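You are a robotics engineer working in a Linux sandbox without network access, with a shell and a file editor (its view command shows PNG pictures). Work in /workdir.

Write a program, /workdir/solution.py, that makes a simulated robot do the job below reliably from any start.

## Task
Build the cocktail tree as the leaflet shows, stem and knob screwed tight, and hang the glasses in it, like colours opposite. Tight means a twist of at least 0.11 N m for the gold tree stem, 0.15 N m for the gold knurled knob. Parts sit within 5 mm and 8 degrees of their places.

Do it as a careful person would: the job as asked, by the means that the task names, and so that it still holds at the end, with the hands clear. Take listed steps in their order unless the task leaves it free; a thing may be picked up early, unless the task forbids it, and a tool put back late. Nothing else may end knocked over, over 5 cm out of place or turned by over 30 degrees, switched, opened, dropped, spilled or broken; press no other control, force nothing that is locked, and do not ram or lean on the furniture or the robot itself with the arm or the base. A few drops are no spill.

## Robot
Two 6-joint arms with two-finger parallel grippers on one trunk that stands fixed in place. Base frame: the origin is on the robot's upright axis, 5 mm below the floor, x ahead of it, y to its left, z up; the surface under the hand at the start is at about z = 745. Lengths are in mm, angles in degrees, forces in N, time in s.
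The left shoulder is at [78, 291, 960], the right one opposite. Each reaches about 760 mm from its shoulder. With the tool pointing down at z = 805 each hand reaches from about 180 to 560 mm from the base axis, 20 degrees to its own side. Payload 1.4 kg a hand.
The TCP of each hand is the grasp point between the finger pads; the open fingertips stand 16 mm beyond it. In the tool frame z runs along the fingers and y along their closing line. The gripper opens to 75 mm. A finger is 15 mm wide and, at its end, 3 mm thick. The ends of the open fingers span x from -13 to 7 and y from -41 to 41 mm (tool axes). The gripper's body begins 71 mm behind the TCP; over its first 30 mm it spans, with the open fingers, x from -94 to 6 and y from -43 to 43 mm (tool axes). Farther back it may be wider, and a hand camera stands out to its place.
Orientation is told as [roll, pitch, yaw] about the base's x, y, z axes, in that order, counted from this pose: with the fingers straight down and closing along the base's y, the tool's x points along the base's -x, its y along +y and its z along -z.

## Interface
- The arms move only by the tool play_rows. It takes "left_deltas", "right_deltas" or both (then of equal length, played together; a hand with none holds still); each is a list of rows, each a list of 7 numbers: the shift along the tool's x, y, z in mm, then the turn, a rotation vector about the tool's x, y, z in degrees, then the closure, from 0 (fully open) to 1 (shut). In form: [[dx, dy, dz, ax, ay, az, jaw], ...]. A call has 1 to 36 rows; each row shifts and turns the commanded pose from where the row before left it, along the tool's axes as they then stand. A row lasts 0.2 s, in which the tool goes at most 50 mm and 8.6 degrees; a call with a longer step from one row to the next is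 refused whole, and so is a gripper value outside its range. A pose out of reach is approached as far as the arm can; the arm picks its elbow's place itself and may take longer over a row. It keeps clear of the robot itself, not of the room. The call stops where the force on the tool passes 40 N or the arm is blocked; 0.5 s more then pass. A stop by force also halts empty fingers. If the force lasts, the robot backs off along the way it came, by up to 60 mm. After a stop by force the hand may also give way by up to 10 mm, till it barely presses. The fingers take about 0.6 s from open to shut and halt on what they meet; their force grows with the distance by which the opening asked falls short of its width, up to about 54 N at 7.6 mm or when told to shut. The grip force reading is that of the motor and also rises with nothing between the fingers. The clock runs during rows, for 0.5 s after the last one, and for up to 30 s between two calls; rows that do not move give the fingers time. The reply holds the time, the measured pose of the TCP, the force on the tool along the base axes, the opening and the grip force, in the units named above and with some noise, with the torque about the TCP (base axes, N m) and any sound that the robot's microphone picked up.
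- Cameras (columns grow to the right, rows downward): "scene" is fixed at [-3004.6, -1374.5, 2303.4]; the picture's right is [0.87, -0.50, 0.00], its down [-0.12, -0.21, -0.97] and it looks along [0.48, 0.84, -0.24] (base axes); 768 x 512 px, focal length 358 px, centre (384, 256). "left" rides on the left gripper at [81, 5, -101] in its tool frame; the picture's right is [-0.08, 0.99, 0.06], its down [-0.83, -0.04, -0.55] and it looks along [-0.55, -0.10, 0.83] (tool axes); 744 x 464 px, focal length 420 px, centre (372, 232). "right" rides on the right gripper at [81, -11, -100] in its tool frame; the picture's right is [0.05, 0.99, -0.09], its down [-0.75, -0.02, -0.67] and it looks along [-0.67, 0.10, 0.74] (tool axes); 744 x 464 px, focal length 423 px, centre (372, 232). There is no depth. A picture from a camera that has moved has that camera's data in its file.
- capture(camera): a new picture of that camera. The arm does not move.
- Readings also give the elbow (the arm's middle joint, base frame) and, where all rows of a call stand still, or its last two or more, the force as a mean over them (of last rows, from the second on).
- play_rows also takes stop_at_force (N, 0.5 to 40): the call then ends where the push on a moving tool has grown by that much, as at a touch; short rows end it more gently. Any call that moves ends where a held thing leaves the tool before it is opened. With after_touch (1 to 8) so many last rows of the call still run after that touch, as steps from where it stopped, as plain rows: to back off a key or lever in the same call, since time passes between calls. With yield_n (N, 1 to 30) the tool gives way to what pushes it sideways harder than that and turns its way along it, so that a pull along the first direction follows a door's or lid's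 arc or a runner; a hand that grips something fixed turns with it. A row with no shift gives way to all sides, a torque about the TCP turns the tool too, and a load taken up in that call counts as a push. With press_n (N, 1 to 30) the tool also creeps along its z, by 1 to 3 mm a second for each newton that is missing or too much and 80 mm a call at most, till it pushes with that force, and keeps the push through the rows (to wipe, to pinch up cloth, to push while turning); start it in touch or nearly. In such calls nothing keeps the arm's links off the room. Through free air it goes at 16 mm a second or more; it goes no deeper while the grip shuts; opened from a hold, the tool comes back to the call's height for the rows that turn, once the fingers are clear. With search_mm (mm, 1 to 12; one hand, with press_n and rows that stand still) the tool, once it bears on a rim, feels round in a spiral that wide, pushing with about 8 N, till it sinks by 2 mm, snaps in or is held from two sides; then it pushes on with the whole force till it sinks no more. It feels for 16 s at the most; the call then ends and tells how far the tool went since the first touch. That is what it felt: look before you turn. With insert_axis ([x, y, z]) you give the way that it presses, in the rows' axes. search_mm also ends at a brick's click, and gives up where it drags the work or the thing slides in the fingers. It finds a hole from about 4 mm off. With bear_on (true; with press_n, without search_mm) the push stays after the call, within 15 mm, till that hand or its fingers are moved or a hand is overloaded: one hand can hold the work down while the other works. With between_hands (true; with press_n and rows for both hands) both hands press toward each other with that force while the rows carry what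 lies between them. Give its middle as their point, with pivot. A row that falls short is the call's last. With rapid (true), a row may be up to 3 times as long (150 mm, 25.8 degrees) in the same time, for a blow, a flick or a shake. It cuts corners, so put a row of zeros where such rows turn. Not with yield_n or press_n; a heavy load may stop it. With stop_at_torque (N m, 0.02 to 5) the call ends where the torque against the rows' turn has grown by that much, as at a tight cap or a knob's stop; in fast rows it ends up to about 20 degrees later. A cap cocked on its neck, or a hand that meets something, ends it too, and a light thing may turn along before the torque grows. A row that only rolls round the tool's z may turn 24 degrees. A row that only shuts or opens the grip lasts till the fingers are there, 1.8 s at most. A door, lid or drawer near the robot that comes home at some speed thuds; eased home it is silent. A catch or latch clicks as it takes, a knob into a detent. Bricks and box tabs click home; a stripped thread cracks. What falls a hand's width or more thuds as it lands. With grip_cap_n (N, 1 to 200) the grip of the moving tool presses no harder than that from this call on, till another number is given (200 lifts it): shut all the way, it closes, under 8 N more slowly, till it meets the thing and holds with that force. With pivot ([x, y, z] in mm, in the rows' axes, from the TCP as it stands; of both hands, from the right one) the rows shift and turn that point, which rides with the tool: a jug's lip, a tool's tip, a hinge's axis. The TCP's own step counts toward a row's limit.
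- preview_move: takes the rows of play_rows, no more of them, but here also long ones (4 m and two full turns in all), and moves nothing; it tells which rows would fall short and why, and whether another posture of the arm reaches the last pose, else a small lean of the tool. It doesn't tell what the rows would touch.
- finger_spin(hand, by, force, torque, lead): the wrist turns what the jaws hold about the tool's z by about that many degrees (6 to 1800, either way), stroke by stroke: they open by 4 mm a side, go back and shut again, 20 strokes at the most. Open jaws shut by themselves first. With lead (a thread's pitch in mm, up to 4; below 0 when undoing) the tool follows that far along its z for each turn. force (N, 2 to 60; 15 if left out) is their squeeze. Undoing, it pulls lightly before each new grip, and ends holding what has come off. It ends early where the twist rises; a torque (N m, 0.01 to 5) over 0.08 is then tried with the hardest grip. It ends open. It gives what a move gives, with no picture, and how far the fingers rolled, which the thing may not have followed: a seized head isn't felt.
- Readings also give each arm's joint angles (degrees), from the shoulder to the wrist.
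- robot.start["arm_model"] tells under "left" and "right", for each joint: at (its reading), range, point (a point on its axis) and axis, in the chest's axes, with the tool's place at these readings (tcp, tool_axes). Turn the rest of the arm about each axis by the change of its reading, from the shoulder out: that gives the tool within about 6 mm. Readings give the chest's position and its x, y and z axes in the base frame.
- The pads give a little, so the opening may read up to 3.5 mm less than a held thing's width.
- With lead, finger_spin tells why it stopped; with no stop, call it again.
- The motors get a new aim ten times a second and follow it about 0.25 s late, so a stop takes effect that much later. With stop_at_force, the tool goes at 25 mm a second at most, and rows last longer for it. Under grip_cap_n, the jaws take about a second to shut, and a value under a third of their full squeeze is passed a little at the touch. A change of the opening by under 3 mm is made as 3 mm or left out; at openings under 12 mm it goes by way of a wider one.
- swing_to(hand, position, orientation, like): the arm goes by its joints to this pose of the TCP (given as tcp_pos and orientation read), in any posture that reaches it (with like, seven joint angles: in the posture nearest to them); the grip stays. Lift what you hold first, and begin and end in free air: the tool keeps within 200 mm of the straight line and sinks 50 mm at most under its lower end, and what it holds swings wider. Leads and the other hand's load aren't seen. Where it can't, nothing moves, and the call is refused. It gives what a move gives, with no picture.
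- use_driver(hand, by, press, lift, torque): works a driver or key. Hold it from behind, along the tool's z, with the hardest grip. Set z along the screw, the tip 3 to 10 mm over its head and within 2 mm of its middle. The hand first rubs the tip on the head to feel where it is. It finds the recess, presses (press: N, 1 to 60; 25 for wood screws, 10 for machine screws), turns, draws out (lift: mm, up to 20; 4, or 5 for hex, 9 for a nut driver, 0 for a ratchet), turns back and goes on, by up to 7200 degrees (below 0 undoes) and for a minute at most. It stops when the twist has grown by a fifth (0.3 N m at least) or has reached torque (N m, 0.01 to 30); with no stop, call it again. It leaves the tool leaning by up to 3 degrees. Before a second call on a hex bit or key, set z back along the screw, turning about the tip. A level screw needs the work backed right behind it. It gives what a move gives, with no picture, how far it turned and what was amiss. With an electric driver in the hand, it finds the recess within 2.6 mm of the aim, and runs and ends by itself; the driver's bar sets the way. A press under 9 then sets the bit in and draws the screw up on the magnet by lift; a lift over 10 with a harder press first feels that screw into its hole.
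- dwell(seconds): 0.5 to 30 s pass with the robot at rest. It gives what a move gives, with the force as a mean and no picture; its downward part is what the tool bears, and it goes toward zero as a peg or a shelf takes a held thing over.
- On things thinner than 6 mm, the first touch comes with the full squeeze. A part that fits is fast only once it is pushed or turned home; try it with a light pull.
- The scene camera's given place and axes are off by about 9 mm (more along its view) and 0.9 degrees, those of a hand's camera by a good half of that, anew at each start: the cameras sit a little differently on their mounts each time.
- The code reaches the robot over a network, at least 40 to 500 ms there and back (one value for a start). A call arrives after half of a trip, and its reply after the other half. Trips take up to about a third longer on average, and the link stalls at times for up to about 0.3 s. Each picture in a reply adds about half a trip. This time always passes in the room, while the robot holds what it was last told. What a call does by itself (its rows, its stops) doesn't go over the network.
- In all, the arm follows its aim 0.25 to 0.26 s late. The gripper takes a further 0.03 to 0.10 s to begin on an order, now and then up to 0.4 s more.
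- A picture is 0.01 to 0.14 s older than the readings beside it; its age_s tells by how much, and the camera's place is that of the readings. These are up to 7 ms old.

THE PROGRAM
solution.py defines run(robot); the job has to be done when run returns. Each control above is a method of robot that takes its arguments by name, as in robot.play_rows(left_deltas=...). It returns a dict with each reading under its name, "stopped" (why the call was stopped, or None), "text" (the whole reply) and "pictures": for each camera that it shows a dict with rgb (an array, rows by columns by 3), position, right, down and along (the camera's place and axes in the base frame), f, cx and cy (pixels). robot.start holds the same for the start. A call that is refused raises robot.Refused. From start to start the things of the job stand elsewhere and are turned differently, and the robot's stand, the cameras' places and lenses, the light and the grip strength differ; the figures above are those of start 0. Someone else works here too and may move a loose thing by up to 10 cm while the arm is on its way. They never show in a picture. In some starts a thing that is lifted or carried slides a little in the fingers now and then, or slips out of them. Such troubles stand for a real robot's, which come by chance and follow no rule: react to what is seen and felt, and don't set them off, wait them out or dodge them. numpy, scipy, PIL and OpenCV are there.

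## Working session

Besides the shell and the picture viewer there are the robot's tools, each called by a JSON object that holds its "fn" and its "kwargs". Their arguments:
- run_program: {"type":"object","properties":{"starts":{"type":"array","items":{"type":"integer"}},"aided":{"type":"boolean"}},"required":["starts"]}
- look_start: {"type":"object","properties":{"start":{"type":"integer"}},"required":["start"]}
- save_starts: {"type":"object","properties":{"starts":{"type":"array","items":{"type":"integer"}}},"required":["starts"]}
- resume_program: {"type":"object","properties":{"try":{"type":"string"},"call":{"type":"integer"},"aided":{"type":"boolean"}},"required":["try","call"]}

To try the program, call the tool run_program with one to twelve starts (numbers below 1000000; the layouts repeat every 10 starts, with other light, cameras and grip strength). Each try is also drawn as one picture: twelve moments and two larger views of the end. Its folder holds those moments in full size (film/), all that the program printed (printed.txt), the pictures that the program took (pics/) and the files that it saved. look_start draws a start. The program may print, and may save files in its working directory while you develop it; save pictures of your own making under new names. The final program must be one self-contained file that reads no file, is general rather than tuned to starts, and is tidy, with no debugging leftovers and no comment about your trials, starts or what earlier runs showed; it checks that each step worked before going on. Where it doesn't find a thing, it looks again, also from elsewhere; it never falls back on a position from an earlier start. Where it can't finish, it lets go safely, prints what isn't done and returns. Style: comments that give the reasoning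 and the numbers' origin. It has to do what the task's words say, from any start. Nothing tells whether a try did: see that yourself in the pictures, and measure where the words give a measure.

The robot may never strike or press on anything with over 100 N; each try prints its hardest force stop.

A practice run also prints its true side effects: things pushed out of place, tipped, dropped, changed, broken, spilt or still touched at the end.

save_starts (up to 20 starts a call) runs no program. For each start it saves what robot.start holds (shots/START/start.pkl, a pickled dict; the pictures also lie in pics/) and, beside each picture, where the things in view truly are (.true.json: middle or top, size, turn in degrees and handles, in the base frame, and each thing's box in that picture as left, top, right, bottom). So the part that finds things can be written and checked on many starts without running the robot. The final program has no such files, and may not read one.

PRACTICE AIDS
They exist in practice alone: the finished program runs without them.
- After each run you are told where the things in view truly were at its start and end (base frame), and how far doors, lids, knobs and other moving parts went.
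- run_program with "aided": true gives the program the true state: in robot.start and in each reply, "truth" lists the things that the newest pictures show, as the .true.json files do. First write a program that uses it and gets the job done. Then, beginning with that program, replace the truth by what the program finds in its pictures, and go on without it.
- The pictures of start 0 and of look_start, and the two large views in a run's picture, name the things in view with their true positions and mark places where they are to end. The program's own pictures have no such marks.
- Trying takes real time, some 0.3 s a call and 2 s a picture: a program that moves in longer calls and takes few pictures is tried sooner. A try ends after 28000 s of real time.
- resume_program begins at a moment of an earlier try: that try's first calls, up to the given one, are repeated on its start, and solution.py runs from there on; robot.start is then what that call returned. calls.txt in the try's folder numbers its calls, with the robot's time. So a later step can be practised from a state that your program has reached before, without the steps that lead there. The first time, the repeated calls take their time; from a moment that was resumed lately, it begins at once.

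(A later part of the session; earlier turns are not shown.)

```bash
cd /workdir; cat src/i_handling.py
```

```text
# ======================================================================================================
# Looking, picking and putting down
# ======================================================================================================

PARKED = np.array([-15, -25, 100, 65, 90, 0.0])  # the hand high over its own side


class Handler(Rig):
    def __init__(self, robot):
        super().__init__(robot)
        self.attempted, self.lost_at = None, None

    def park(self, arm):
        if not norm(arm.joints(arm.read) - PARKED) < 8:
            self.travel(arm, PARKED)

    def go(self, arm, T):
        """Travels to the true pose T, with the other arm out of the way."""
        self.park(self.other(arm))
        self.travel(arm, arm.joints_for(T))

    def viewpoint(self, arm, marks, distances, elevations, subjects, shunned):
        """The best (cost, joints) from which the arm's camera sees the marks, away from the shunned eye points."""
        # The clear part of the picture lies between its top edge, 29 degrees from its middle, and the fingertips.
        slant = (angle_between(arm.camera.local[:3, 2], Z) - 29 + 36) / 2
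        sight, tools, costs = rot(-slant * Y) @ Z, [], []
        for azimuth, (i, distance), (k, elevation) in itertools.product(
                range(-170, 180, 10), enumerate(distances), enumerate(elevations)):
            R = rot(azimuth * Z) @ rot((elevation + slant - 90) * Y) @ DOWN
            tools.append(pose(R, marks.mean(0) - R @ (distance * sight + arm.camera.local[:3, 3])))
            costs.append(0.7 * (i + k))
        joints, eyes = arm.joints_for(np.array(tools)), carried(np.array(tools), arm.camera.local[None, :3, 3])[:, 0]
        costs += 2 * reach_cost(joints) + np.nan_to_num(norm((joints - arm.joints(arm.read)) * LEVER, axis=1)) / 900
        for eye in shunned:
            costs += 4 * np.clip(1 - norm(eyes - eye, axis=1) / 150, 0, 1)
        obstacles, best = Obstacles(self.world, arm, other_arm=self.other(arm).held is not None), (np.inf, None)
        screens = [(shape, inv(T)) for shape, T, _ in obstacles.bodies if all(norm(T - t.T) > 0 for t in subjects)]
        order = np.argsort(costs)[:np.isfinite(costs).sum()]
        for batch in np.array_split(order, len(order) // 30 + 1):
            batch = batch[costs[batch] < best[0]]
            for index in batch[obstacles.of_postures(joints[batch], 75) > TRAVEL_MARGIN + 2] if len(batch) else ():
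                hidden = np.any([shape.entry(apply(T, eyes[index]), apply(T, marks)) < 1 for shape, T in screens], axis=0)
                best = min(best, (costs[index] + 8 * hidden.mean(), joints[index]), key=lambda entry: entry[0])
        return best

    def inspect(self, marks, distances=(260, 330, 420), elevations=(62, 50, 74, 38, 28), subjects=(), shunned=()):
        """Takes a picture of some points with the empty hand that is best placed for it; returns that arm."""
        choices = [(*self.viewpoint(arm, np.atleast_2d(marks), distances, elevations, subjects, shunned), arm)
                   for arm in self.arms if not arm.held]
        cost, joints, arm = min(choices, key=lambda entry: entry[0])
        if np.isinf(cost):
            return None
        if not self.other(arm).held:
            self.park(self.other(arm))
        arm.jaw = 0.0  # what matters then shows between the fingers
        self.travel(arm, joints)
        self.look(arm)
        return arm

    def look_anew(self, thing, **view):
        self.inspect(apply(thing.T, thing.kind.skin), subjects=[thing], shunned=thing.tried_from[-4:], **view)

    def survey(self, kinds, near):
        """Looks over the table, from ever new places, until all things of the kinds are found."""
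        world = self.world
        places = [(x, side * y) for x, y in ((360, 260), (330, 40), (380, 520), (560, 330), (560, 80), (220, 130),
                                             (560, 600), (720, 180), (720, 450), (230, 420), (330, 720))
                  for side in (1, -1)]
        if near is not None:
            places = [near[:2], near[:2] - [70, 0]] + sorted(places, key=lambda place: norm(place - near[:2]))
        checked = []
        for place in places:
            for _ in range(4):
                unsure = [t for t in world.things if t.kind in world.lacking() and t.parent is world.table
                          and (not t.confirmed or t.misses) and checked.count(t) < 3]
                if unsure and world.pictures > 5:
                    checked.append(min(unsure, key=lambda t: norm(t.middle[:2])))
                    self.look_anew(checked[-1])
            if not set(kinds) & set(world.lacking()) and world.pictures > 5:
                break
            self.inspect(np.array([*place, world.height]), distances=(360, 300, 440))

    def hover(self, arm, T, up=0.0, back=0.0):
        """T raised or backed off as asked. Where the arm has no room for that, it leans outward or goes less far."""
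        outward = np.cross(unit((T[:3, 3] - arm.base) * [1, 1, 0]), Z)
        options = np.array([nudged(backed_off(T, share * back), np.r_[share * up * Z, lean * outward])
                            for share, lean in itertools.product((1, 0.8, 0.6, 0.4), (0, 3, 6, 10))])
        joints = arm.joints_for(options)
        fine = np.isfinite(reach_cost(joints))
        if not fine.any():
            raise Trouble(f"the {arm.name} arm has no room to approach")
        gaps = Obstacles(self.world, arm, other_arm=False).of_postures(joints[fine])
        return options[fine][np.argmax(gaps > min(0, gaps.max() - 3))]

    def approach(self, arm, thing, onward):
        """Sets the open fingers round a thing in the best of the ways with a finite onward cost; returns that way."""
        for _ in range(3):
            thing.local = squared_up(thing.kind, thing.local)
            obstacles = Obstacles(self.world, arm, [thing], other_arm=False)
            grasps, costs = taking(obstacles, thing.kind, thing.T, np.isfinite(onward).any(1))
            costs = costs + onward
            way, symmetry = np.unravel_index(costs.argmin(), costs.shape)
            if np.isinf(costs[way, symmetry]):
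                raise Trouble(f"the {thing.kind.name} cannot be taken as planned")
            planned = self.attempted = thing.T @ grasps.tools[way, symmetry]
            arm.jaw = 1 - max(opening_for(grasps.width[way]), 45) / 75
            self.go(arm, self.hover(arm, planned, back=BACK_OFF + 12))
            self.look(arm)  # someone may have moved it meanwhile
            if thing.seen_in != self.world.pictures:
                self.freely(arm, self.line(arm, self.hover(arm, arm.T, up=25, back=40), 25))
                self.look(arm)
            if thing.seen_in != self.world.pictures:
                thing.misses, self.lost_at = max(1, thing.misses), thing.middle
                raise Trouble(f"the {thing.kind.name} is not where it was")
            tool = thing.T @ grasps.tools[way, symmetry]
            if norm(step_between(planned, tool)) < 9:
                arm.jaw = 1 - opening_for(grasps.width[way]) / 75
                self.move(arm, self.hover(arm, tool, back=22), within=2.5)
                self.move(arm, tool, 8, within=1.3)
                return way
        raise Trouble(f"the {thing.kind.name} does not stay put")

    def pick(self, arm, thing, onward):
        grasps = GRASPS[thing.kind]
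        thing.way = self.approach(arm, thing, onward)
        width, local = grasps.width[thing.way], inv(arm.T) @ thing.T
        self.shut(arm, grasps.force)
        if not width - 5 < arm.opening < width + 5:  # the pads give by up to 3.5 mm
            self.withdraw(arm, width)
            raise Trouble(f"the fingers did not close properly on the {thing.kind.name}")
        # The closing fingers centre the thing and turn it square to them; the rest of its pose stays as it was.
        meant = min((inv(tool) for tool in grasps.tools[thing.way]), key=lambda T: norm(step_between(T, local)))
        off = local @ inv(meant)
        local = pose(rot(rotvec(off) * Y), off[:3, 3] * [1, 0, 1]) @ meant
        arm.held = thing
        self.world.attach(thing, arm, local, about_pads(local, (1.5, 0.6, 1.5), (1.5, 4, 1.5)))
        self.move(arm, self.hover(arm, arm.T, up=LIFT), 8)
        self.check_hold(arm)

    def lost_load(self, arm):
        """Whether the fingers have shut on nothing where a thing was; it then has to be found again."""
        thing = arm.held
        if thing is None or arm.opening > GRASPS[thing.kind].width[thing.way] / 2 - 2:
            return False
        arm.held, self.lost_at = None, arm.T[:3, 3]
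        self.world.forget(thing)
        return True

    def check_hold(self, arm, watcher=None):
        """Makes sure that the hand still has its load, and sees how it sits."""
        thing = arm.held
        if self.lost_load(arm):
            raise Trouble(f"the {thing.kind.name} slipped out of the fingers")
        self.world.loosen(thing, about_pads(thing.local, (0.5, 0.15, 0.5), (0.3, 1.2, 0.3)))
        self.look(arm)
        if watcher:
            self.look(watcher)

    def tool_for(self, arm, T):
        """The best tool pose that has the load at T, or None."""
        grasps = GRASPS[arm.held.kind].with_actual(arm.held, others=False)
        costs = grasp_costs(Obstacles(self.world, arm, other_arm=False, slack=2), grasps, T)[0]
        return T @ grasps.tools[0, costs.argmin()] if np.isfinite(costs.min()) else None

    @staticmethod
    def aligned(arm, tool, T):
        """The tool pose near the given one that has the load, as it now sits in the hand, at T."""
        load = tool @ arm.held.local
        if arm.held.kind.shape.is_round:
            T = pose(swing(load[:3, 2], T[:3, 2]) @ load[:3, :3], T[:3, 3])
        else:
            T = min(T @ GRASPS[arm.held.kind].symmetries, key=lambda option: norm(step_between(option, load)[3:]))
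        return T @ inv(arm.held.local)

    def withdraw(self, arm, width):
        self.open(arm, opening_for(max(width, arm.opening)))
        self.move(arm, self.hover(arm, arm.T, back=BACK_OFF), 12)

    def put_down(self, arm, stop, tool):
        world, thing = self.world, arm.held
        release, rest = (inv(world.table.T) @ T for T in (stop.release, stop.rest))
        self.go(arm, self.hover(arm, tool, up=LIFT))
        self.check_hold(arm)
        if room_around(world, apply(stop.rest, thing.kind.skin), [thing]).min() < 6:
            raise Trouble(f"the place for the {thing.kind.name} is no longer free")
        tool = self.aligned(arm, tool, world.table.T @ release)
        self.move(arm, shifted(tool, 6 * Z), 10, within=2)
        self.move(arm, shifted(tool, -4 * Z), 3)  # the soft joints take up what is too much
        if norm(step_between(release, rest)[3:]) > 45:
            self.ease_over(arm, step_between(release, rest)[3:])
        arm.held = None
        world.attach(thing, world.table, rest, spread((6, 6, 1), (2, 2, 8)))
        self.withdraw(arm, arm.opening)
        self.look(arm)

    def ease_over(self, arm, turn):
        """Follows a load that stands on end as it tips by `turn`. Held lightly, it swivels between the pads."""
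        points = apply(arm.held.T, arm.held.kind.shape.points)
        edge, pads = points[points[:, 2].argmin()], arm.T @ pose(p=11 * Z)
        upright = rotvec(swing(pads[:3, 2], -Z))  # the hand rises as its fingertips sink
        self.shut(arm, 8)
        for share in np.linspace(0, 1, 6)[1:]:
            at = edge + rot(share * turn) @ (pads[:3, 3] - edge) - 3 * Z
            self.move(arm, pose(rot(0.7 * share * upright) @ pads[:3, :3], at) @ pose(p=-11 * Z), 6)

    def fetch(self, thing, goals, arms, role):
        """Gets a thing into a hand that can bring it to one of the goals. Returns the arm, the goal and the tool pose."""
        for _ in range(6):
            stops = goals()
            leg = plan_leg(self.world, thing, stops, arms, role)
            if leg is None:
                raise NoWay(thing)
            if not leg.arm.held:
                self.pick(leg.arm, thing, leg.onward)
            tool = self.attempted = self.tool_for(leg.arm, leg.stop.release)
            if tool is not None:
                if leg.stop in stops:
                    return leg.arm, leg.stop, tool
                self.put_down(leg.arm, leg.stop, tool)
        raise Trouble(f"the {thing.kind.name} would not come right in the hand")

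    def lay_down(self, arm):
        """Puts the load on a free place within easy reach as it hangs in the fingers, and lets it settle as it will."""
        world, thing = self.world, arm.held
        grid = box(range(220, 640, 30), range(-720, 721, 30), [world.height])
        room = np.minimum(room_around(world, grid, [thing]), thing.kind.shape.radius + 30)
        cost = norm(grid - thing.middle, axis=1) + 2 * abs(norm((grid - arm.base)[:, :2], axis=1) - 420) - 10 * room
        for spot, yaw in itertools.product(grid[np.argsort(cost)[:80]], (0, 45, -45, 90, -90)):
            R = rot(yaw * Z) @ thing.T[:3, :3]
            stop = Stop(pose(R, spot - [*(R @ thing.kind.shape.middle)[:2], (thing.kind.shape.points @ R[2]).min()]))
            tool = self.attempted = self.tool_for(arm, stop.release)
            if tool is not None:
                return self.put_down(arm, stop, tool)
        raise Trouble(f"there is no place to put the {thing.kind.name} down")

    def push(self, arm, thing):
        """Pushes a thing nearer with the fingertips or the branch that they hold."""
        for above in (False, True):  # the push is planned once more when the hand is above the thing
            if arm.held:
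                self.check_hold(arm)
            elif above:
                self.look(arm)
            push = plan_push(self.world, arm, thing, arm.held.local if arm.held else None)
            if thing.misses or not push:
                raise Trouble(f"the {thing.kind.name} cannot be pushed as planned")
            tall = apply(thing.T, thing.kind.skin)[:, 2].max() - self.world.height
            arm.jaw, self.attempted = 1.0 if arm.held else 0.98 if above else 0.4, push.tool
            self.go(arm, self.hover(arm, push.tool, up=tall + (8 if above else 22)))
        self.move(arm, shifted(push.tool, (tall + 4 if thing.kind in GLASSES else 14) * Z), 8, within=2)
        self.move(arm, push.tool, 4, within=3)
        self.freely(arm, [shifted(arm.aim, push.way * k / 19 - 2 * Z) for k in range(20)])  # bearing on with 1 or 2 N
        self.relax(arm)
        before = self.world.remoteness(thing)
        self.world.shove(thing, (arm.T[:3, 3] - push.tool[:3, 3]) * [0.8, 0.8, 0], 15)
        self.move(arm, shifted(arm.T, 3 * Z - 14 * unit(push.way)), 5)  # out from under a glass's bowl
        self.move(arm, self.hover(arm, arm.T, up=70), 10)
        self.look(arm)
        if thing.misses:
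            self.look_anew(thing)
        if self.world.remoteness(thing) > before - 4:
            self.world.unlucky.append(push.tool)

    def rake_in(self, arm, thing):
        """Takes a branch by its peg end, and pushes with its ring until the fingertips would do for the thing."""
        rake = min((t for t in self.world.loose(BRANCH) if t is not thing), key=self.world.remoteness)
        ahead = pose(BRANCH.rests[0][0], arm.base + [480, 0, -50])
        self.fetch(rake, lambda: [Stop(ahead)], [arm], "rake")
        before = np.inf
        while 740 < self.world.remoteness(thing) < before - 12:
            before = self.world.remoteness(thing)
            self.push(arm, thing)
```

```bash
cd /workdir; cat src/j_build.py
```

```text
# ======================================================================================================
# Building the tree
# ======================================================================================================

CROWN = Shape().add_turned([(130, 160), (130, 240)], GOLD).add_turned([(30, 0), (30, 160)], GOLD)  # a finished tree
SLOTS = [("stem", 0), ("hub", 0), ("knob", 0), *itertools.product(("branch", "glass"), range(4))]
DRAG = 110  # the stud creeps out of the fingertips under the pull, so they take it anew after this far
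PATIENCE = 60  # steps for one slot; a failed one counts four times

# For each loose fit: how far above its seat the part meets its pin or hole, and how well it has to be aimed.
FITS = {"hub": (STEM_LENGTH - COLLAR_TOP, 1.0), "branch": (PEG_LENGTH, 0.6), "glass": (GLASS_SINKS, 1.5)}

# A screwed part meets its stud `entry` above its seat and rests on the thread `thread` above it. It is pinched
# `head` above its base, where it is `width` wide. With `grip` (N) the pads slip at about 0.35 N m, well above
# the task's `tight`, and so guard the thread.
Screw = collections.namedtuple("Screw", "entry thread lead head width grip tight")
SCREWS = {STEM: Screw(11, 5, 1.25, 119, 36, 18, 0.11), KNOB: Screw(10, 5.5, 0.9, 28, 22.2, 200, 0.15)}
TWIST_MARGIN = 0.08  # N m; four times the scatter of a mean of three readings


class Builder(Handler):
    def __init__(self, robot):
        super().__init__(robot)
        self.tree, self.site, self.screwer, self.sought, self.faults = {}, None, None, set(), []
        self.lanes = []  # (part, arm, joints, points): what a hand and a part that is hard to get at need kept free

    @property
    def foot(self):
        return self.world.loose(FOOT)[0]

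    # ---- the building site

    def fence_in(self):
        """Everything needed lies in the hull of the parts and the robot; the leaflet stands somewhere behind it."""
        points = [apply(t.T, t.kind.skin) for t in self.world.loose()] + [box((0, 330), (-650, 650), [0])]
        edges = ConvexHull(np.vstack(points)[:, :2]).equations
        self.world.fence = edges[edges[:, 0] > 0.4] - [0, 0, 45]

    def choose_site(self):
        """A hand can point straight down at the knob only about 400 mm from its arm's base: the foot goes there."""
        world, start = self.world, self.foot.T[:3, 3]
        grid = box(range(290, 540, 10), range(-560, 561, 15), [world.height])
        way = grid - start
        cost = np.interp(norm(way, axis=1), (0, 14, 15, 1200), (0, 0.2, 2.5, 22))
        cost += np.clip(100 - world.table_margin(grid), 0, None) / 10
        cost[world.table_margin(grid) < 55] = np.inf
        for thing in world.loose():
            if thing.kind is not FOOT:
                offsets = (apply(thing.T, thing.kind.bulk[::15]) - start) * [1, 1, 0]
                along = np.clip(offsets @ way.T / (norm(way, axis=1) ** 2 + 1), 0, 1)
                gaps = np.where(along > 0, norm(offsets[:, None] - along[..., None] * way, axis=-1), np.inf).min(0) - 90
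                # The rest has to stay where it is; parts can be moved aside.
                cost += 100 * (gaps < 8) + (gaps < 30) if thing.kind is REST else 2.0 * (gaps < 15)
        costs = [cost + np.interp(norm((grid - arm.base)[:, :2], axis=1), (280, 350, 390, 420, 470, 480),
                                  (30, 0, 0, 2, 12, 1000)) for arm in self.arms]
        a, index = np.unravel_index(np.argmin(costs), (2, len(grid)))
        self.screwer, self.site = self.arms[a], grid[index]
        world.reserved = [(self.site, 150)] + [(at, 105) for at in np.linspace(start, self.site, 8)]

    def in_the_way(self):
        """The parts that lie in the foot's path or, once it has arrived, that the growing tree would cut off."""
        world, start = self.world, self.foot.T[:3, 3]
        way = (self.site - start) * [1, 1, 0]
        for thing in sorted(world.loose(*PARTS), key=world.remoteness):
            offsets = (apply(thing.T, thing.kind.skin) - start) * [1, 1, 0]
            along = np.clip(offsets @ way / (way @ way + 1), 0, 1)
            if norm(way) > 15 and (norm(offsets - np.outer(along, way), axis=1)[along > 0] < 102).any():
                yield thing
            elif norm(way) <= 15 and thing.kind is not STEM and not self.in_reach(thing, thing.T):
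                yield thing

    def best_grasp(self, thing, T, crowned):
        """(cost, arm, tool) for the thing at T if no other loose part were there, but perhaps the finished tree."""
        best = (np.inf,)
        for arm in self.arms:
            obstacles = Obstacles(self.world, arm, self.world.loose(*PARTS) + [thing], other_arm=False)
            obstacles.bodies += [(CROWN, pose(p=self.site), 5)] * crowned
            grasps, costs = taking(obstacles, thing.kind, squared_up(thing.kind, T))
            tool = squared_up(thing.kind, T) @ grasps.tools[np.unravel_index(costs.argmin(), costs.shape)]
            best = min(best, (costs.min(), arm, tool), key=lambda entry: entry[0])
        return best

    def in_reach(self, thing, T):
        return self.best_grasp(thing, T, True)[0] < 4

    def lane_gap(self, lane, thing, T):
        _, arm, joints, points = lane
        alone = Obstacles(self.world, arm, other_arm=False, slack=100)
        alone.bodies = [(thing.kind.shape, T, 0)]
        return min(*alone.of_postures(joints, 60), *alone.of_spheres(points, 0))

    def set_aside(self, thing, lanes=()):
        def suits(T):
            return all(self.lane_gap(lane, thing, T) > 14 for lane in lanes) and self.in_reach(thing, T)

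        def places():
            stops = table_stops(self.world, thing)
            for stop in stops:  # a part that is left the wrong way up will have to be moved once more
                stop.cost, stop.suits = 0.9 * MOVE_COST * (stop.rest[2, 2] < 0.9), suits
            return [stop for stop in stops if norm(apply(stop.rest, thing.kind.shape.middle) - origin) > 40]

        origin = thing.middle
        arm, stop, tool = self.fetch(thing, places, self.arms, "")
        self.put_down(arm, stop, tool)

    def make_way(self, thing, asking=()):
        """Helps a part for which no chain of picks and puts is found."""
        if thing.parent in self.arms:
            return self.lay_down(thing.parent)
        believed = thing.T
        self.look_anew(thing)
        if thing.misses or norm(step_between(believed, thing.T)) > 5:
            return None
        cost, *grasp = self.best_grasp(thing, thing.T, False)
        if np.isinf(cost):
            return self.draw_nearer(thing, asking)
        arm, tool = grasp
        if not self.unblock(thing, arm, tool, np.zeros(3), asking):
            self.pick(arm, thing, GRASPS[thing.kind].cost[:, None])  # it can be taken, but not left in a known pose
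            self.lay_down(arm)
        return None

    def unblock(self, thing, arm, tool, way, asking):
        """Moves a part that is in the way of the hand or the thing as both go along `way`. Tells whether one was."""
        shifts = np.linspace(0, way, 4)
        joints = arm.joints_for(poses(np.eye(3), shifts) @ tool)
        self.lanes.append((thing, arm, joints, apply(thing.T, thing.kind.skin) + shifts[:, None]))
        for other in self.world.loose(*PARTS):
            if other not in (thing, *asking) and self.lane_gap(self.lanes[-1], other, other.T) < 8:
                try:
                    self.set_aside(other, [lane for lane in self.lanes[-3:] if lane[0] is thing])
                except NoWay:
                    self.make_way(other, (thing, *asking))
                return True
        return False

    def draw_nearer(self, thing, asking):
        """Pushes a part toward the robot: with the fingertips if they reach it, else with a branch."""
        world = self.world
        nearer = [t for t in world.loose(*PARTS) if world.remoteness(t) < world.remoteness(thing)]
        rakes = [None] + [RAKE] * any(t.kind is BRANCH for t in nearer)
        options = []
        for arm, rake, leave_out in itertools.product(self.arms, rakes, ([], nearer)):
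            push = plan_push(world, arm, thing, rake, leave_out)
            if push:
                options.append((push.cost + 5 * (rake is not None) + 2.5 * bool(leave_out), push, rake, leave_out))
        for _, push, rake, leave_out in sorted(options, key=lambda option: option[0]):
            if not leave_out:
                return self.push(push.arm, thing) if rake is None else self.rake_in(push.arm, thing)
            if self.unblock(thing, push.arm, push.tool, push.way, asking):
                return None
        raise Trouble(f"the {thing.kind.name} is out of reach")

    def draw_foot(self):
        """Slides the foot, which is too heavy to lift, to the site by its stud."""
        world, foot, grasps = self.world, self.foot, GRASPS[FOOT]
        best = (np.inf,)
        for arm, share in itertools.product(self.arms, (1, 0.6, 0.3)):
            end = shifted(foot.T, share * (self.site - foot.T[:3, 3]) * [1, 1, 0])
            obstacles = Obstacles(world, arm, [foot], other_arm=False)
            onward = grasp_costs(obstacles, grasps, end) + grasps.cost[:, None] + 20 * (1 - share)
            total = (onward + grasp_costs(obstacles, grasps, foot.T)).min()
            best = min(best, (total, arm, onward, end), key=lambda entry: entry[0])
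        if np.isinf(best[0]):
            raise Trouble("the foot's stud is out of reach")
        _, arm, onward, end = best
        self.approach(arm, foot, onward)
        self.shut(arm, 7)  # under 8 N the fingers close slowly, and do not strike the unyielding stud
        self.shut(arm, grasps.force)
        begin = arm.T
        way = end[:3, 3] - foot.T[:3, 3]
        goal = begin[:3, 3] + way + 6 * unit(way)  # under this pull the hand is read some 6 mm ahead of where it is
        # The joints are so soft that the aim runs 50 mm or more ahead before the foot follows.
        for _ in range(12 + int(norm(way) / 8)):
            drawn, left = (arm.T - begin)[:3, 3] * [1, 1, 0], goal - arm.T[:3, 3]
            if left @ unit(way) < 3 or norm(drawn) > DRAG or norm(step_between(arm.read, arm.aim)[:3]) > 130:
                break
            step = unit(left * [1, 1, 0]) * np.clip(norm(left), 8, 24) + Z * (left[2] - 0.5)
            if self.play(arm, [shifted(arm.aim, step * k / 4) for k in (1, 2, 3, 4)])["stopped"] or arm.opening < 3:
                break
        world.shove(foot, drawn, 3 if arm.opening > 3 else 20)
        self.relax(arm)
        self.withdraw(arm, grasps.width[0])
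        self.look(arm)

    # ---- fitting parts

    def seat(self, slot):
        """The thing that carries a slot of the tree, and the slot's pose on it."""
        name, k = slot
        if name == "stem":
            return self.foot, pose(p=Z * BOSS_TOP)
        stem = self.tree["stem", 0]
        if name == "hub":  # with a corner toward the arm, no branch points straight at it or away from it
            outward = (stem.T[:3, 3] - self.screwer.base) * [1, 1, 0]
            return stem, pose(frame(Z, stem.T[:3, :3].T @ outward) @ rot(45 * Z), Z * COLLAR_TOP)
        if name == "knob":
            return stem, pose(p=Z * (COLLAR_TOP + HUB_HEIGHT))
        if name == "branch":
            return self.tree["hub", 0], pose(rot(90 * k * Z)) @ pose(p=(SOCKET_RADIUS, 0, HUB_HEIGHT))
        return self.tree["branch", k], pose(p=RING_MIDDLE - Z * GLASS_SINKS)

    def place_of(self, slot):
        parent, local = self.seat(slot)
        return parent.T @ local

    def height_over(self, thing, slot):
        return (inv(self.place_of(slot)) @ thing.T)[2, 3]

    def jostle(self, by):
        """Allows for the tree having slid or turned a little under a touch."""
        self.world.shove(self.foot, np.zeros(3), by)
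        if ("hub", 0) in self.tree:
            self.world.loosen(self.tree["hub", 0], spread(0, (0, 0, 2 * by)))

    def is_at(self, thing, slot, height=3.5):
        """Whether a thing stands in a slot, or at most `height` above it. The task allows 5 mm and 8 degrees."""
        off = inv(self.place_of(slot)) @ thing.T
        turn = norm(rotvec(off)) if thing.kind is BRANCH else angle_between(off[:3, 2], Z)
        return norm([*off[:2, 3], off[2, 3] - np.clip(off[2, 3], 0, height - 3.5)]) < 3.5 and turn < 6

    def steer(self, arm, T, within):
        """Brings the load to T. Small turns are left alone, since each one upsets the position again."""
        for _ in range(9):
            load = arm.held.T
            step = step_between(load, self.aligned(arm, arm.T, T) @ arm.held.local)
            while np.isinf(reach_cost(arm.joints_for(nudged(load, step) @ inv(arm.held.local)))) and norm(step[3:]) < 12:
                step[3:] += np.cross(unit((T[:3, 3] - arm.base) * [1, 1, 0]), Z)  # lean outward to reach it
            step[3:] *= norm(step[3:]) > 1.2
            if norm(step[:2]) < within and abs(step[2]) < 1.5 and not step[3:].any():
                break
            step[:3] *= 0.8 if norm(step[:3]) < 3 else 1
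            self.move(arm, nudged(load, step) @ inv(arm.held.local), 6)

    def insert(self, arm, slot, tool, entry, seated, within):
        """Lowers the load onto its seat. It meets its pin or hole `entry` above that, and can sink to `seated`."""
        thing, (parent, _) = arm.held, self.seat(slot)
        self.go(arm, self.hover(arm, tool, up=entry + 12))
        marks = apply(thing.T, thing.kind.skin[thing.kind.skin[:, 2] < 30])
        marks = np.vstack([marks, apply(self.place_of(slot), circle(len(marks)) * 20)])
        expected = self.place_of(slot)
        watcher = self.inspect(marks, (200, 240, 290, 350, 430), (20, 27, 35, 45), [thing, parent])
        for attempt in range(8):
            # If the aim was true and it still does not go in, the pictures are a little off: try all round.
            aside = rot(137 * attempt * Z) @ X * 0.4 * attempt * (attempt > 1)
            for _ in range(3):
                self.check_hold(arm, watcher)
                if norm((self.place_of(slot) - expected)[:3, 3]) > 20 or self.foot.misses and parent.misses:
                    raise Trouble("the tree is not where it was")
                T = shifted(self.place_of(slot), aside + Z * (entry + 3.5))
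                far = norm((T - thing.T)[:2, 3]) > 2 + 2 * within
                self.steer(arm, T, 2 * within if far else within)
                if not far:
                    break
            above = arm.aim
            if self.press_home(arm, slot, entry, seated):
                self.check_hold(arm, watcher)  # before it is let go
                if norm(apply(inv(self.place_of(slot)), thing.T[:3, 3]) - Z * seated) < 4:
                    return watcher
            self.freely(arm, [nudged(arm.aim, step_between(arm.aim, above) * (k + 1) / 5) for k in range(5)])
            if thing.misses > 4:  # it no longer sits in the fingers as it is believed to
                break
        self.lay_down(arm)  # to be taken afresh
        raise Trouble(f"the {thing.kind.name} does not go onto its seat")

    def press_home(self, arm, slot, entry, seated):
        """Aims below the seat; the arm then presses with about 0.4 N for each mm that it cannot go."""
        def sink(by):
            count = int(by / 3) + 1
            self.freely(arm, [shifted(arm.aim, -Z * by * (k + 1) / count) for k in range(count)])
            return self.height_over(arm.held, slot)

        height = sink(self.height_over(arm.held, slot) - max(seated - 6, entry - 12))
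        self.jostle(0.6)
        entered = max(entry - 3.5, (entry + seated) / 2)
        for radius in (4, 7):  # it stands on the rim; the joints' friction leaves a mm or two of such a circle
            if height > entered:
                self.freely(arm, [shifted(arm.aim, out * radius) for out in circle(10)] + [arm.aim])
                height = self.height_over(arm.held, slot)
        if height > entered:
            return False
        for push in range(4):
            if height < seated + 1.2 and (push or entry - seated < 9):
                return True
            if push:  # rocking frees a part that has wedged
                at = inv(arm.T) @ arm.held.T
                self.freely(arm, [arm.aim @ at @ pose(rot(2.5 * axis)) @ inv(at) for axis in circle(4)] + [arm.aim])
            height = sink(7 if push else min(height - seated + 6, 24))
        return height < seated + 2

    def enter(self, slot, thing, lift=0.0):
        """From now on counts the thing as a part of the tree."""
        parent, local = self.seat(slot)
        if thing.parent in self.arms:
            thing.parent.held = None
        elif thing.kind is HUB:
            local = pose(inv(parent.T) @ thing.T, local[:3, 3])
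        self.world.attach(thing, parent, shifted(local, Z * lift), spread(2, (3, 3, 6)))
        self.tree[slot] = thing

    def verify(self, slot, since):
        """Makes sure, by two pictures later than `since`, that a part sits in its slot; else takes it for loose."""
        world, thing, (_, local) = self.world, self.tree[slot], self.seat(slot)
        for _ in range(4):
            fine = self.is_at(thing, slot)
            if len(thing.seen_from) >= since + 2 + (not fine):
                break
            self.look_anew(thing, elevations=(28, 38, 20, 50))
        if len(thing.seen_from) > since and fine:
            return world.pin(thing, local[:3, 3], {STEM: 0.1, HUB: 0.3, KNOB: 0.3}.get(thing.kind, 1.5))
        del self.tree[slot]
        world.attach(thing, world.table, inv(world.table.T) @ thing.T, spread(3, 4))
        if len(thing.seen_from) == since:
            self.lost_at = thing.middle
            world.forget(thing)
        raise Trouble(f"the {thing.kind.name} does not sit in its place")

    def fit(self, slot, thing, entry, within):
        """Puts the hub, a branch or a glass into its slot."""
        if thing.parent not in self.arms and self.is_at(thing, slot):
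            self.enter(slot, thing)
            return self.verify(slot, len(thing.seen_from))
        arm, _, tool = self.fetch(thing, lambda: [Stop(self.place_of(slot))], self.arms, "seat")
        watcher = self.insert(arm, slot, tool, entry, 0, within)
        since = len(thing.seen_from)
        self.enter(slot, thing)
        self.relax(arm)
        self.withdraw(arm, arm.opening)
        for looker in filter(None, (arm, watcher)):
            self.look(looker)
        return self.verify(slot, since)

    # ---- screwing

    def over_axis(self, arm, T, rolls):
        """Tool poses that pinch T's origin from above at the rolls, leaning outward no more than the reach asks."""
        outward = unit((T[:3, 3] - arm.base) * [1, 1, 0])
        leans = np.array([rot(lean * np.cross(outward, Z)) for lean in np.arange(0, 14, 0.5)])
        R = leans @ np.array([rot(roll * Z) @ frame(-Z, -outward) for roll in rolls])[:, None]
        R = swing(Z, self.foot.T[:3, 2]) @ R
        tools = poses(R, T[:3, 3] - R @ SPIN_PINCH)
        fine = np.isfinite(reach_cost(arm.joints_for(tools)))
        if not fine.any(1).all():
            raise Trouble("the tree is too far away for screwing")
        return tools[np.arange(len(tools)), fine.argmax(1)]

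    def roll_of(self, arm):
        inward = unit((arm.base - arm.T[:3, 3]) * [1, 1, 0])
        return np.arctan2(np.cross(inward, arm.T[:3, 0])[2], inward @ arm.T[:3, 0]) / DEG

    def stroke(self, arm, T, to, step, **options):
        roll = self.roll_of(arm)
        rolls = np.linspace(roll, to, 2 + int(abs(to - roll) / step))
        return self.play(arm, list(Posture(arm, arm.joints_for(self.over_axis(arm, T, rolls))).tool), **options)

    def screw(self, slot, thing, screw):
        """Sets the stem or the knob on its thread and turns it, half a turn for each grip, until it is tight."""
        arm = self.screwer

        def pinch(lift):
            return self.place_of(slot) @ pose(p=Z * (screw.head + lift))

        if thing.parent not in self.arms and self.is_at(thing, slot, screw.thread + 2):
            arm.jaw = 1 - opening_for(screw.width) / 75
            self.go(arm, self.hover(arm, self.over_axis(arm, pinch(3), [85])[0], back=BACK_OFF))
            self.look(arm)
            self.move(arm, self.over_axis(arm, pinch(3), [85])[0], 8)
        else:
            self.fetch(thing, lambda: [Stop(self.place_of(slot))], [arm], "spin")
            tool = self.aligned(arm, self.over_axis(arm, pinch(0), [85])[0], self.place_of(slot))
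            self.insert(arm, slot, tool, screw.entry, screw.thread, 0.8)
            lift = apply(inv(pinch(0)) @ arm.T, SPIN_PINCH)[2]
            self.stroke(arm, pinch(lift - 3), -90, 7)  # the first half turn, with a light push, makes the thread catch
        self.enter(slot, thing, screw.thread)
        idle, grip, tight = [], screw.grip, False
        for stroke in range(1, int(2 * screw.thread / screw.lead) + 9):
            axis = pinch(max(0.0, screw.thread - stroke * screw.lead / 2) + 1)
            self.open(arm, opening_for(screw.width))
            self.stroke(arm, axis, 90, 15, rapid=True)
            self.shut(arm, grip)
            if arm.opening < screw.width - 8:
                break
            twist = self.run_down(arm, axis, idle, screw.tight + TWIST_MARGIN)
            tight = twist > screw.tight + TWIST_MARGIN
            if twist:
                self.relax(arm)
                grip *= 1.5  # if it is not tight yet, the fingers have slipped
            if tight:
                break
        thing.local, since = self.seat(slot)[1], len(thing.seen_from)
        self.withdraw(arm, screw.width)
        self.jostle(4)
        self.look(arm)
        self.verify(slot, since)
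        if not tight:
            self.faults.append(f"the {thing.kind.name} is in its place but was not felt to get tight")

    def run_down(self, arm, axis, idle, enough):
        """One stroke. Returns the lasting twist, beyond the usual one in `idle`, that ended it; else 0."""
        roll, raised = 90, []
        while roll > -88 and len(raised) < 15 and not (len(raised) > 2 and np.mean(raised[-3:]) > enough):
            roll = max(roll - (2 if raised else 20), -90)
            self.stroke(arm, axis, roll, 7.5)
            excess = arm.twist - np.median(idle or [arm.twist])
            if excess > (0.05 if raised else 0.1):  # single readings scatter by 0.03 N m
                raised.append(excess)
            else:
                raised = []
                idle.append(arm.twist)
        return np.mean(raised[-3:]) if len(raised) > 2 else 0

    # ---- the job

    def due(self, free):
        """The next of the free slots in the leaflet's order, and the kinds that may go there."""
        name = free[0][0]
        if name not in ("branch", "glass"):
            return free[0], [kind for kind in KINDS if kind.name == name]
        # The far side comes first, while nothing is in the way.
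        slot = max((s for s in free if s[0] == name),
                   key=lambda s: min(norm(self.place_of(s)[:3, 3] - arm.base) for arm in self.arms))
        if name == "branch":
            return slot, [BRANCH]
        hung = [((k - slot[1]) % 2 == 0, thing.kind) for (name, k), thing in self.tree.items() if name == "glass"]
        return slot, [kind for kind in GLASSES if all(opposite == (other is kind) for opposite, other in hung)]

    def find(self, kinds, in_hand):
        """Searches for whatever has newly gone missing, and in any case for the foot and a part of the kinds."""
        world = self.world

        def at_hand():
            return world.loose(FOOT) and (in_hand or world.loose(*kinds))

        if not at_hand() or set(world.lacking()) - self.sought:
            self.survey(set(KINDS) - self.sought | {FOOT, *kinds}, self.lost_at)
            self.fence_in()
        self.lost_at, self.sought = None, {REST, *world.lacking()}
        if not at_hand():
            raise Trouble(f"the {kinds[0].name if world.loose(FOOT) else 'foot'} is nowhere to be seen")

    def next_step(self, free):
        """Does whatever is due next."""
        world, (slot, kinds) = self.world, self.due(free)
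        held = next((arm.held for arm in self.arms if arm.held), None)
        if held and held.kind not in kinds:
            return self.set_aside(held)
        self.find(kinds, held)
        if slot[0] == "stem":
            self.choose_site()
            for thing in self.in_the_way():
                return self.set_aside(held or thing)
            if norm((self.site - self.foot.T[:3, 3])[:2]) > 15:
                return self.set_aside(held) if held else self.draw_foot()
        self.site = self.foot.T[:3, 3]
        world.reserved = [(self.site, 150)]
        thing = held or min(world.loose(*kinds), key=lambda t: world.remoteness(t) * (not self.is_at(t, slot)))
        if thing.kind in SCREWS:
            return self.screw(slot, thing, SCREWS[thing.kind])
        return self.fit(slot, thing, *FITS[slot[0]])

    def build(self):
        """Works until the tree is done, or until too many steps in a row have not added to it."""
        steps = []
        while len(self.tree) < len(SLOTS) and steps.count(len(self.tree)) < PATIENCE:
            steps.append(len(self.tree))
            try:
                try:
                    self.next_step([slot for slot in SLOTS if slot not in self.tree])
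                except NoWay as trouble:
                    self.make_way(trouble.thing)
            except Trouble as trouble:
                self.setback(trouble)
                steps += [len(self.tree)] * 3

    def setback(self, trouble):
        print(f"Setback: {trouble}.")
        self.call("dwell", seconds=2)  # time for emptied fingers to shut and for a fallen thing to come to rest
        slipped = [self.lost_load(arm) for arm in self.arms]
        if self.attempted is not None and not any(slipped):
            self.world.unlucky.append(self.attempted)

    def finish(self):
        """Lays down whatever is still held, takes the hands clear and tells what is not done."""
        for arm, _ in itertools.product(self.arms, range(3)):
            try:
                if arm.held:
                    self.lay_down(arm)
                self.park(arm)
            except Trouble as trouble:
                self.setback(trouble)
        left = [name for name, k in SLOTS if (name, k) not in self.tree]
        for fault in self.faults + [f"{left.count(name)} x {name} not in the tree" for name in dict.fromkeys(left)]:
            print(f"Not done: {fault}.")
        if not left and not self.faults:
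            print("The tree is built and the glasses hang in it.")


def run(robot):
    builder = Builder(robot)
    builder.build()
    builder.finish()
```

```bash
cd /workdir; cat dev/har.py; cat dev/lg.sh dev/ov2.py dev/nf.py dev/ed.py; ls runs | tail -20
```

```text
"""dev harness"""
import sys,os,pickle,time,traceback,functools,io
os.environ['OPENBLAS_NUM_THREADS']='1'
import sol as S
from sol import *
from dbg import overlay
cv2.setNumThreads(1)
np.set_printoptions(precision=1,suppress=True,linewidth=200)
LOG=None; N=[0]; CLK=[0]; TRUTH=[None]
def log(*a):
    global LOG
    if LOG is None: LOG=open('dev.txt','w')
    print(f'[{N[0]} {CLK[0]:.0f}]',*a,file=LOG,flush=True)
def say(*a): print(f'[{N[0]}]',*a); log('##',*a)
class P(pickle.Pickler):
    def persistent_id(s,o):
        if isinstance(o,S.Kind): return S.KINDS.index(o)
        if isinstance(o,Wrap): return 'robot'
        if isinstance(o,S.Fit): return 'none'
class U(pickle.Unpickler):
    robot=None
    def persistent_load(s,i): return s.robot if i=='robot' else None if i=='none' else S.KINDS[i]
def dump(o,p):
    with open(p,'wb') as f: P(f).dump(o)
def load(p,robot=None):
    u=U(open(p,'rb')); u.robot=robot; return u.load()
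def checkpoint(rig,tag=''):
    os.makedirs('ck',exist_ok=True); dump(rig,f'ck/{N[0]}.pkl'); log('CHECKPOINT',tag)
class Wrap:
    def __init__(s,robot): s._r=robot; s.start=robot.start; s.Refused=robot.Refused
    def __getattr__(s,name):
        def f(**k):
            r=getattr(s._r,name)(**k); N[0]+=1; CLK[0]=r.get('clock',CLK[0]); s.last=r
            if r.get('truth'): TRUTH[0]=r['truth']
            if name!='capture':
                h=k.get('hand') or ('left' if 'left_deltas' in k else 'right'); rows=k.get(h+'_deltas')
                log(h[0],*([len(rows),np.sum(rows,0)[:6],round(rows[-1][6],2)] if rows else []),{a:b for a,b in k.items() if 'deltas' not in a and a!='hand'} or '','->',np.array(r[h+'_tcp_pos']),np.array(r[h+'_orientation']),'F',np.array(r[h+'_contact_force']),'t',r[h+'_ft_torque'][2],'w',r[h+'_width'],r[h+'_gripper_force'],'STOP '+r['stopped'] if r['stopped'] else '',*[l for l in r['text'].split('\n') if not l.startswith(('left','right','chest','head','clock','truth'))])
            return r
        return f
_see=S.World.see
def see(s,arm,data):
    os.makedirs('ov',exist_ok=True); n=s.pictures+1
    w,nw=s.white,s.not_white; s.white,s.not_white=w.astype(np.uint8),nw.astype(np.uint8)
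    dump((s,arm,{**data,'rgb':cv2.imencode('.png',data['rgb'],[cv2.IMWRITE_PNG_COMPRESSION,1])[1]}),f'ov/{n}.pkl'); s.white,s.not_white=w,nw
    before={t:t.local.copy() for t in s.things}; t0=time.process_time()
    v=_see(s,arm,data)
    cv2.imwrite(f'ov/{n}.jpg',overlay(S,v)[...,::-1],[cv2.IMWRITE_JPEG_QUALITY,92])
    o=[]
    for t in s.things:
        nm=t.kind.name.replace('branch rest','rest')[:4]
        if t not in before: o.append(f'NEW {nm}{t.middle}')
        elif t is arm.held or norm(step_between(before[t],t.local))>4: o.append(f'{"HELD " if t is arm.held else ""}{nm}{step_between(before[t],t.local)}'+(f' s{t.fit.support:.2f}/{t.fit.share:.2f}' if t.seen_in==n else ' unseen'))
        elif t.misses: o.append(f'{nm} m{t.misses}')
    o+=[f'GONE {t.kind.name}' for t in before if t not in s.things]
    log(f'PIC {n} {arm.name[0]} {time.process_time()-t0:.1f}s',sum(t.seen_in==n for t in s.things),'; '.join(o))
    return v
def hook(): S.World.see=see
def trace(cls,*names):
    for n in names:
        def mk(f,n):
            def g(s,*a,**k):
                log('>>',n,*[x.name if isinstance(x,(Arm,Kind)) else f'{x.kind.name}{x.middle}' if isinstance(x,Thing) else f'stop{x.rest[:3,3]}{x.release[:3,2]}' if isinstance(x,Stop) else x if isinstance(x,np.ndarray) and x.size<4 else '' for x in a]); return f(s,*a,**k)
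            return g
        setattr(cls,n,mk(getattr(cls,n),n))
def resume(robot,run,call):
    N[0]=call; return load(f'/workdir/runs/{run}/ck/{call}.pkl',Wrap(robot))
def tr(name): return [(*[int(x) for x in t['centre']],int(t['yaw']),t['tilt']) for t in TRUTH[0] if name in t['name']]
def extra(r): return [l for l in r['text'].split('\n') if not l.startswith(('left','right','chest','head','clock','truth'))]
def alltrace():
    hook(); trace(Handler,'pick','put_down','look_anew','fetch'); trace(Builder,'draw_foot','set_aside','push','rake_in','ease_over','make_way','lay_down','verify')
    f=Builder.press_home
    def ph(s,arm,slot,*a):
        rel=lambda:np.r_[(inv(s.place_of(slot))@arm.held.T)[:3,3],(inv(s.place_of(slot))@arm.held.T)[:2,2]/DEG]
        b=rel(); r=f(s,arm,slot,*a); log('## press',slot,b,'->',rel(),r); return r
    Builder.press_home=ph
def drive(robot,H=None,most=4):
    tr_=[]
    ns=Builder.next_step
    def step(s,*a): checkpoint(s); return ns(s,*a)
    Builder.next_step=step
    sb=Builder.setback
    def setback(s,t): log('## TROUBLE',t,[f'{f.name}:{f.lineno}' for f in traceback.extract_tb(t.__traceback__) if 'sol' in f.filename][2:]); print(N[0],end=' '); sb(s,t); tr_.append(len(s.tree)); assert tr_.count(len(s.tree))<most,'enough'
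    Builder.setback=setback
    H=H or Builder(Wrap(robot))
    try: H.build(); H.finish()
    except AssertionError: pass
    except Exception: say(traceback.format_exc()[-300:])
    say('END',len(H.tree),'pics',H.world.pictures,'cpu',round(time.process_time()))
def startno(): return int(os.getcwd().split('start')[-1])
def until_stem():
    def f(*a): raise AssertionError
    Builder.insert=f
def tumble(robot,kinds):
    """lets parts go in odd poses just above the table, then has them set right again"""
    rng=np.random.default_rng(startno()); todo=list(kinds); state=[0]
    def step(s,free):
        w=s.world; held=next((a.held for a in s.arms if a.held),None)
        assert todo
        kind=todo[0]; s.find([kind],held)
        if s.site is None: s.choose_site(); w.reserved=[]
        if state[0]==0:
            t=held or min(w.loose(kind),key=w.remoteness)
            def stops():
                o=[]
                for st in table_stops(w,t)[::3]:
                    R=rot(rng.uniform(0,360)*Z)@(rot(104*Y) if kind is BRANCH else rot(rng.uniform(50,70)*Y))
                    o.append(Stop(pose(R,[*st.rest[:2,3],w.height-(kind.shape.points@R[2]).min()])))
                return [x for x in o if w.table_margin(x.rest[None,:3,3])[0]>130]
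            arm,st,tool=s.fetch(t,stops,s.arms,''); lk=Rig.look; Rig.look=lambda r,a:lk(r,a) if a.held else None
            try: s.put_down(arm,st,tool)
            finally: Rig.look=lk
            s.lost_at=t.middle; w.forget(t); s.move(arm,s.hover(arm,arm.T,up=60),10); state[0]=1; s.old=list(w.things); say('tumbled',kind.name)
        else:
            t=held or min([t for t in w.loose(kind)],key=lambda t:t.T[2,2]+2*(t in s.old)); say('found',kind.name,t.T[2,:3].round(2))
            if state[0]<5 and t.T[2,2]<.9:
                state[0]+=1
                s.put_down(*s.fetch(t,lambda:[x for x in table_stops(w,t) if x.release[2,2]>.9],s.arms,'seat'))
            say('set right',t.T[2,:3].round(2),t.misses); todo.pop(0); state[0]=0
    Builder.next_step=step; S.PATIENCE=60; drive(robot,most=8)
def limit(n):
    ns=Builder.next_step
    def step(s,*a):
        assert N[0]<n; return ns(s,*a)
    Builder.next_step=step
# lg.sh RUN from to [grep]
awk -v a=$2 -v b=$3 '{n=substr($1,2)+0} n>=a && n<=b' /workdir/runs/$1/dev.txt | grep -E "${4:-.}" | sed 's/  */ /g; s/\[ /[/g; s/ \]/]/g; s/-\?0\. /0 /g' | cut -c1-${W:-200}
"""ov2.py run.start:pic ..."""
import sys,cv2
from lm import mont
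a=sys.argv[1:]; n=len(a)
mont([cv2.imread('/workdir/runs/%s/ov/%s.jpg'%tuple(x.replace('.','_start').split(':')))[...,::-1] for x in a],cols=3 if n>4 else 2,labels=a,sc=.66 if n>4 else 1)
from har import *
H=load(sys.argv[1]); arm=H.arms[int(sys.argv[2])]; w=H.world
o=Obstacles(w,arm); q=arm.joints(arm.read); print(q, reach_cost(q), o.of_postures(np.array([q,PARKED])))
t=np.linspace(0,1,30); print(o.of_postures(q+np.outer(t,PARKED-q)))
for b in o.bodies:
    a=Obstacles(w,arm); a.bodies=[b]; a.height=0; g=a.of_postures(np.array([q,PARKED]))
    if g.min()<29: print(b[1][:3,3],b[2],g)
for lift,bend in ((8, 0), (18, 0), (30, 10), (45, 15), (15, 15), (35, 35)):
    e=q+[0,-lift,bend,0,0,0]; print(lift,bend,reach_cost(e),o.of_postures(q+np.outer(np.linspace(0,1,10),e-q)))
print(JOINT_LOW,JOINT_HIGH)
v=o.route(q,PARKED); print(v); print([o.of_postures(np.linspace(a,b,12)) for a,b in zip(v,v[1:])])
def sub(f,*pairs):
    p=f'/workdir/src/{f}' if not f.startswith('/') else f
    import glob
    p=glob.glob(p+'*')[0]; s=open(p).read()
    for a,b in zip(pairs[::2],pairs[1::2]):
        if isinstance(a,tuple):
            i=s.index(a[0]); j=s.index(a[1],i) if a[1] else len(s); s=s[:i]+b+s[j:]
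        else:
            assert s.count(a)==1,(s.count(a),a); s=s.replace(a,b)
    open(p,'w').write(s)
028_start5
029_start0
029_start16
029_start21
029_start24
029_start30
029_start38
029_start40
029_start49
029_start5
030_start38
031_start38
032_start38
033_start38
034_start12
034_start17
034_start18
034_start28
034_start48
034_start58
```

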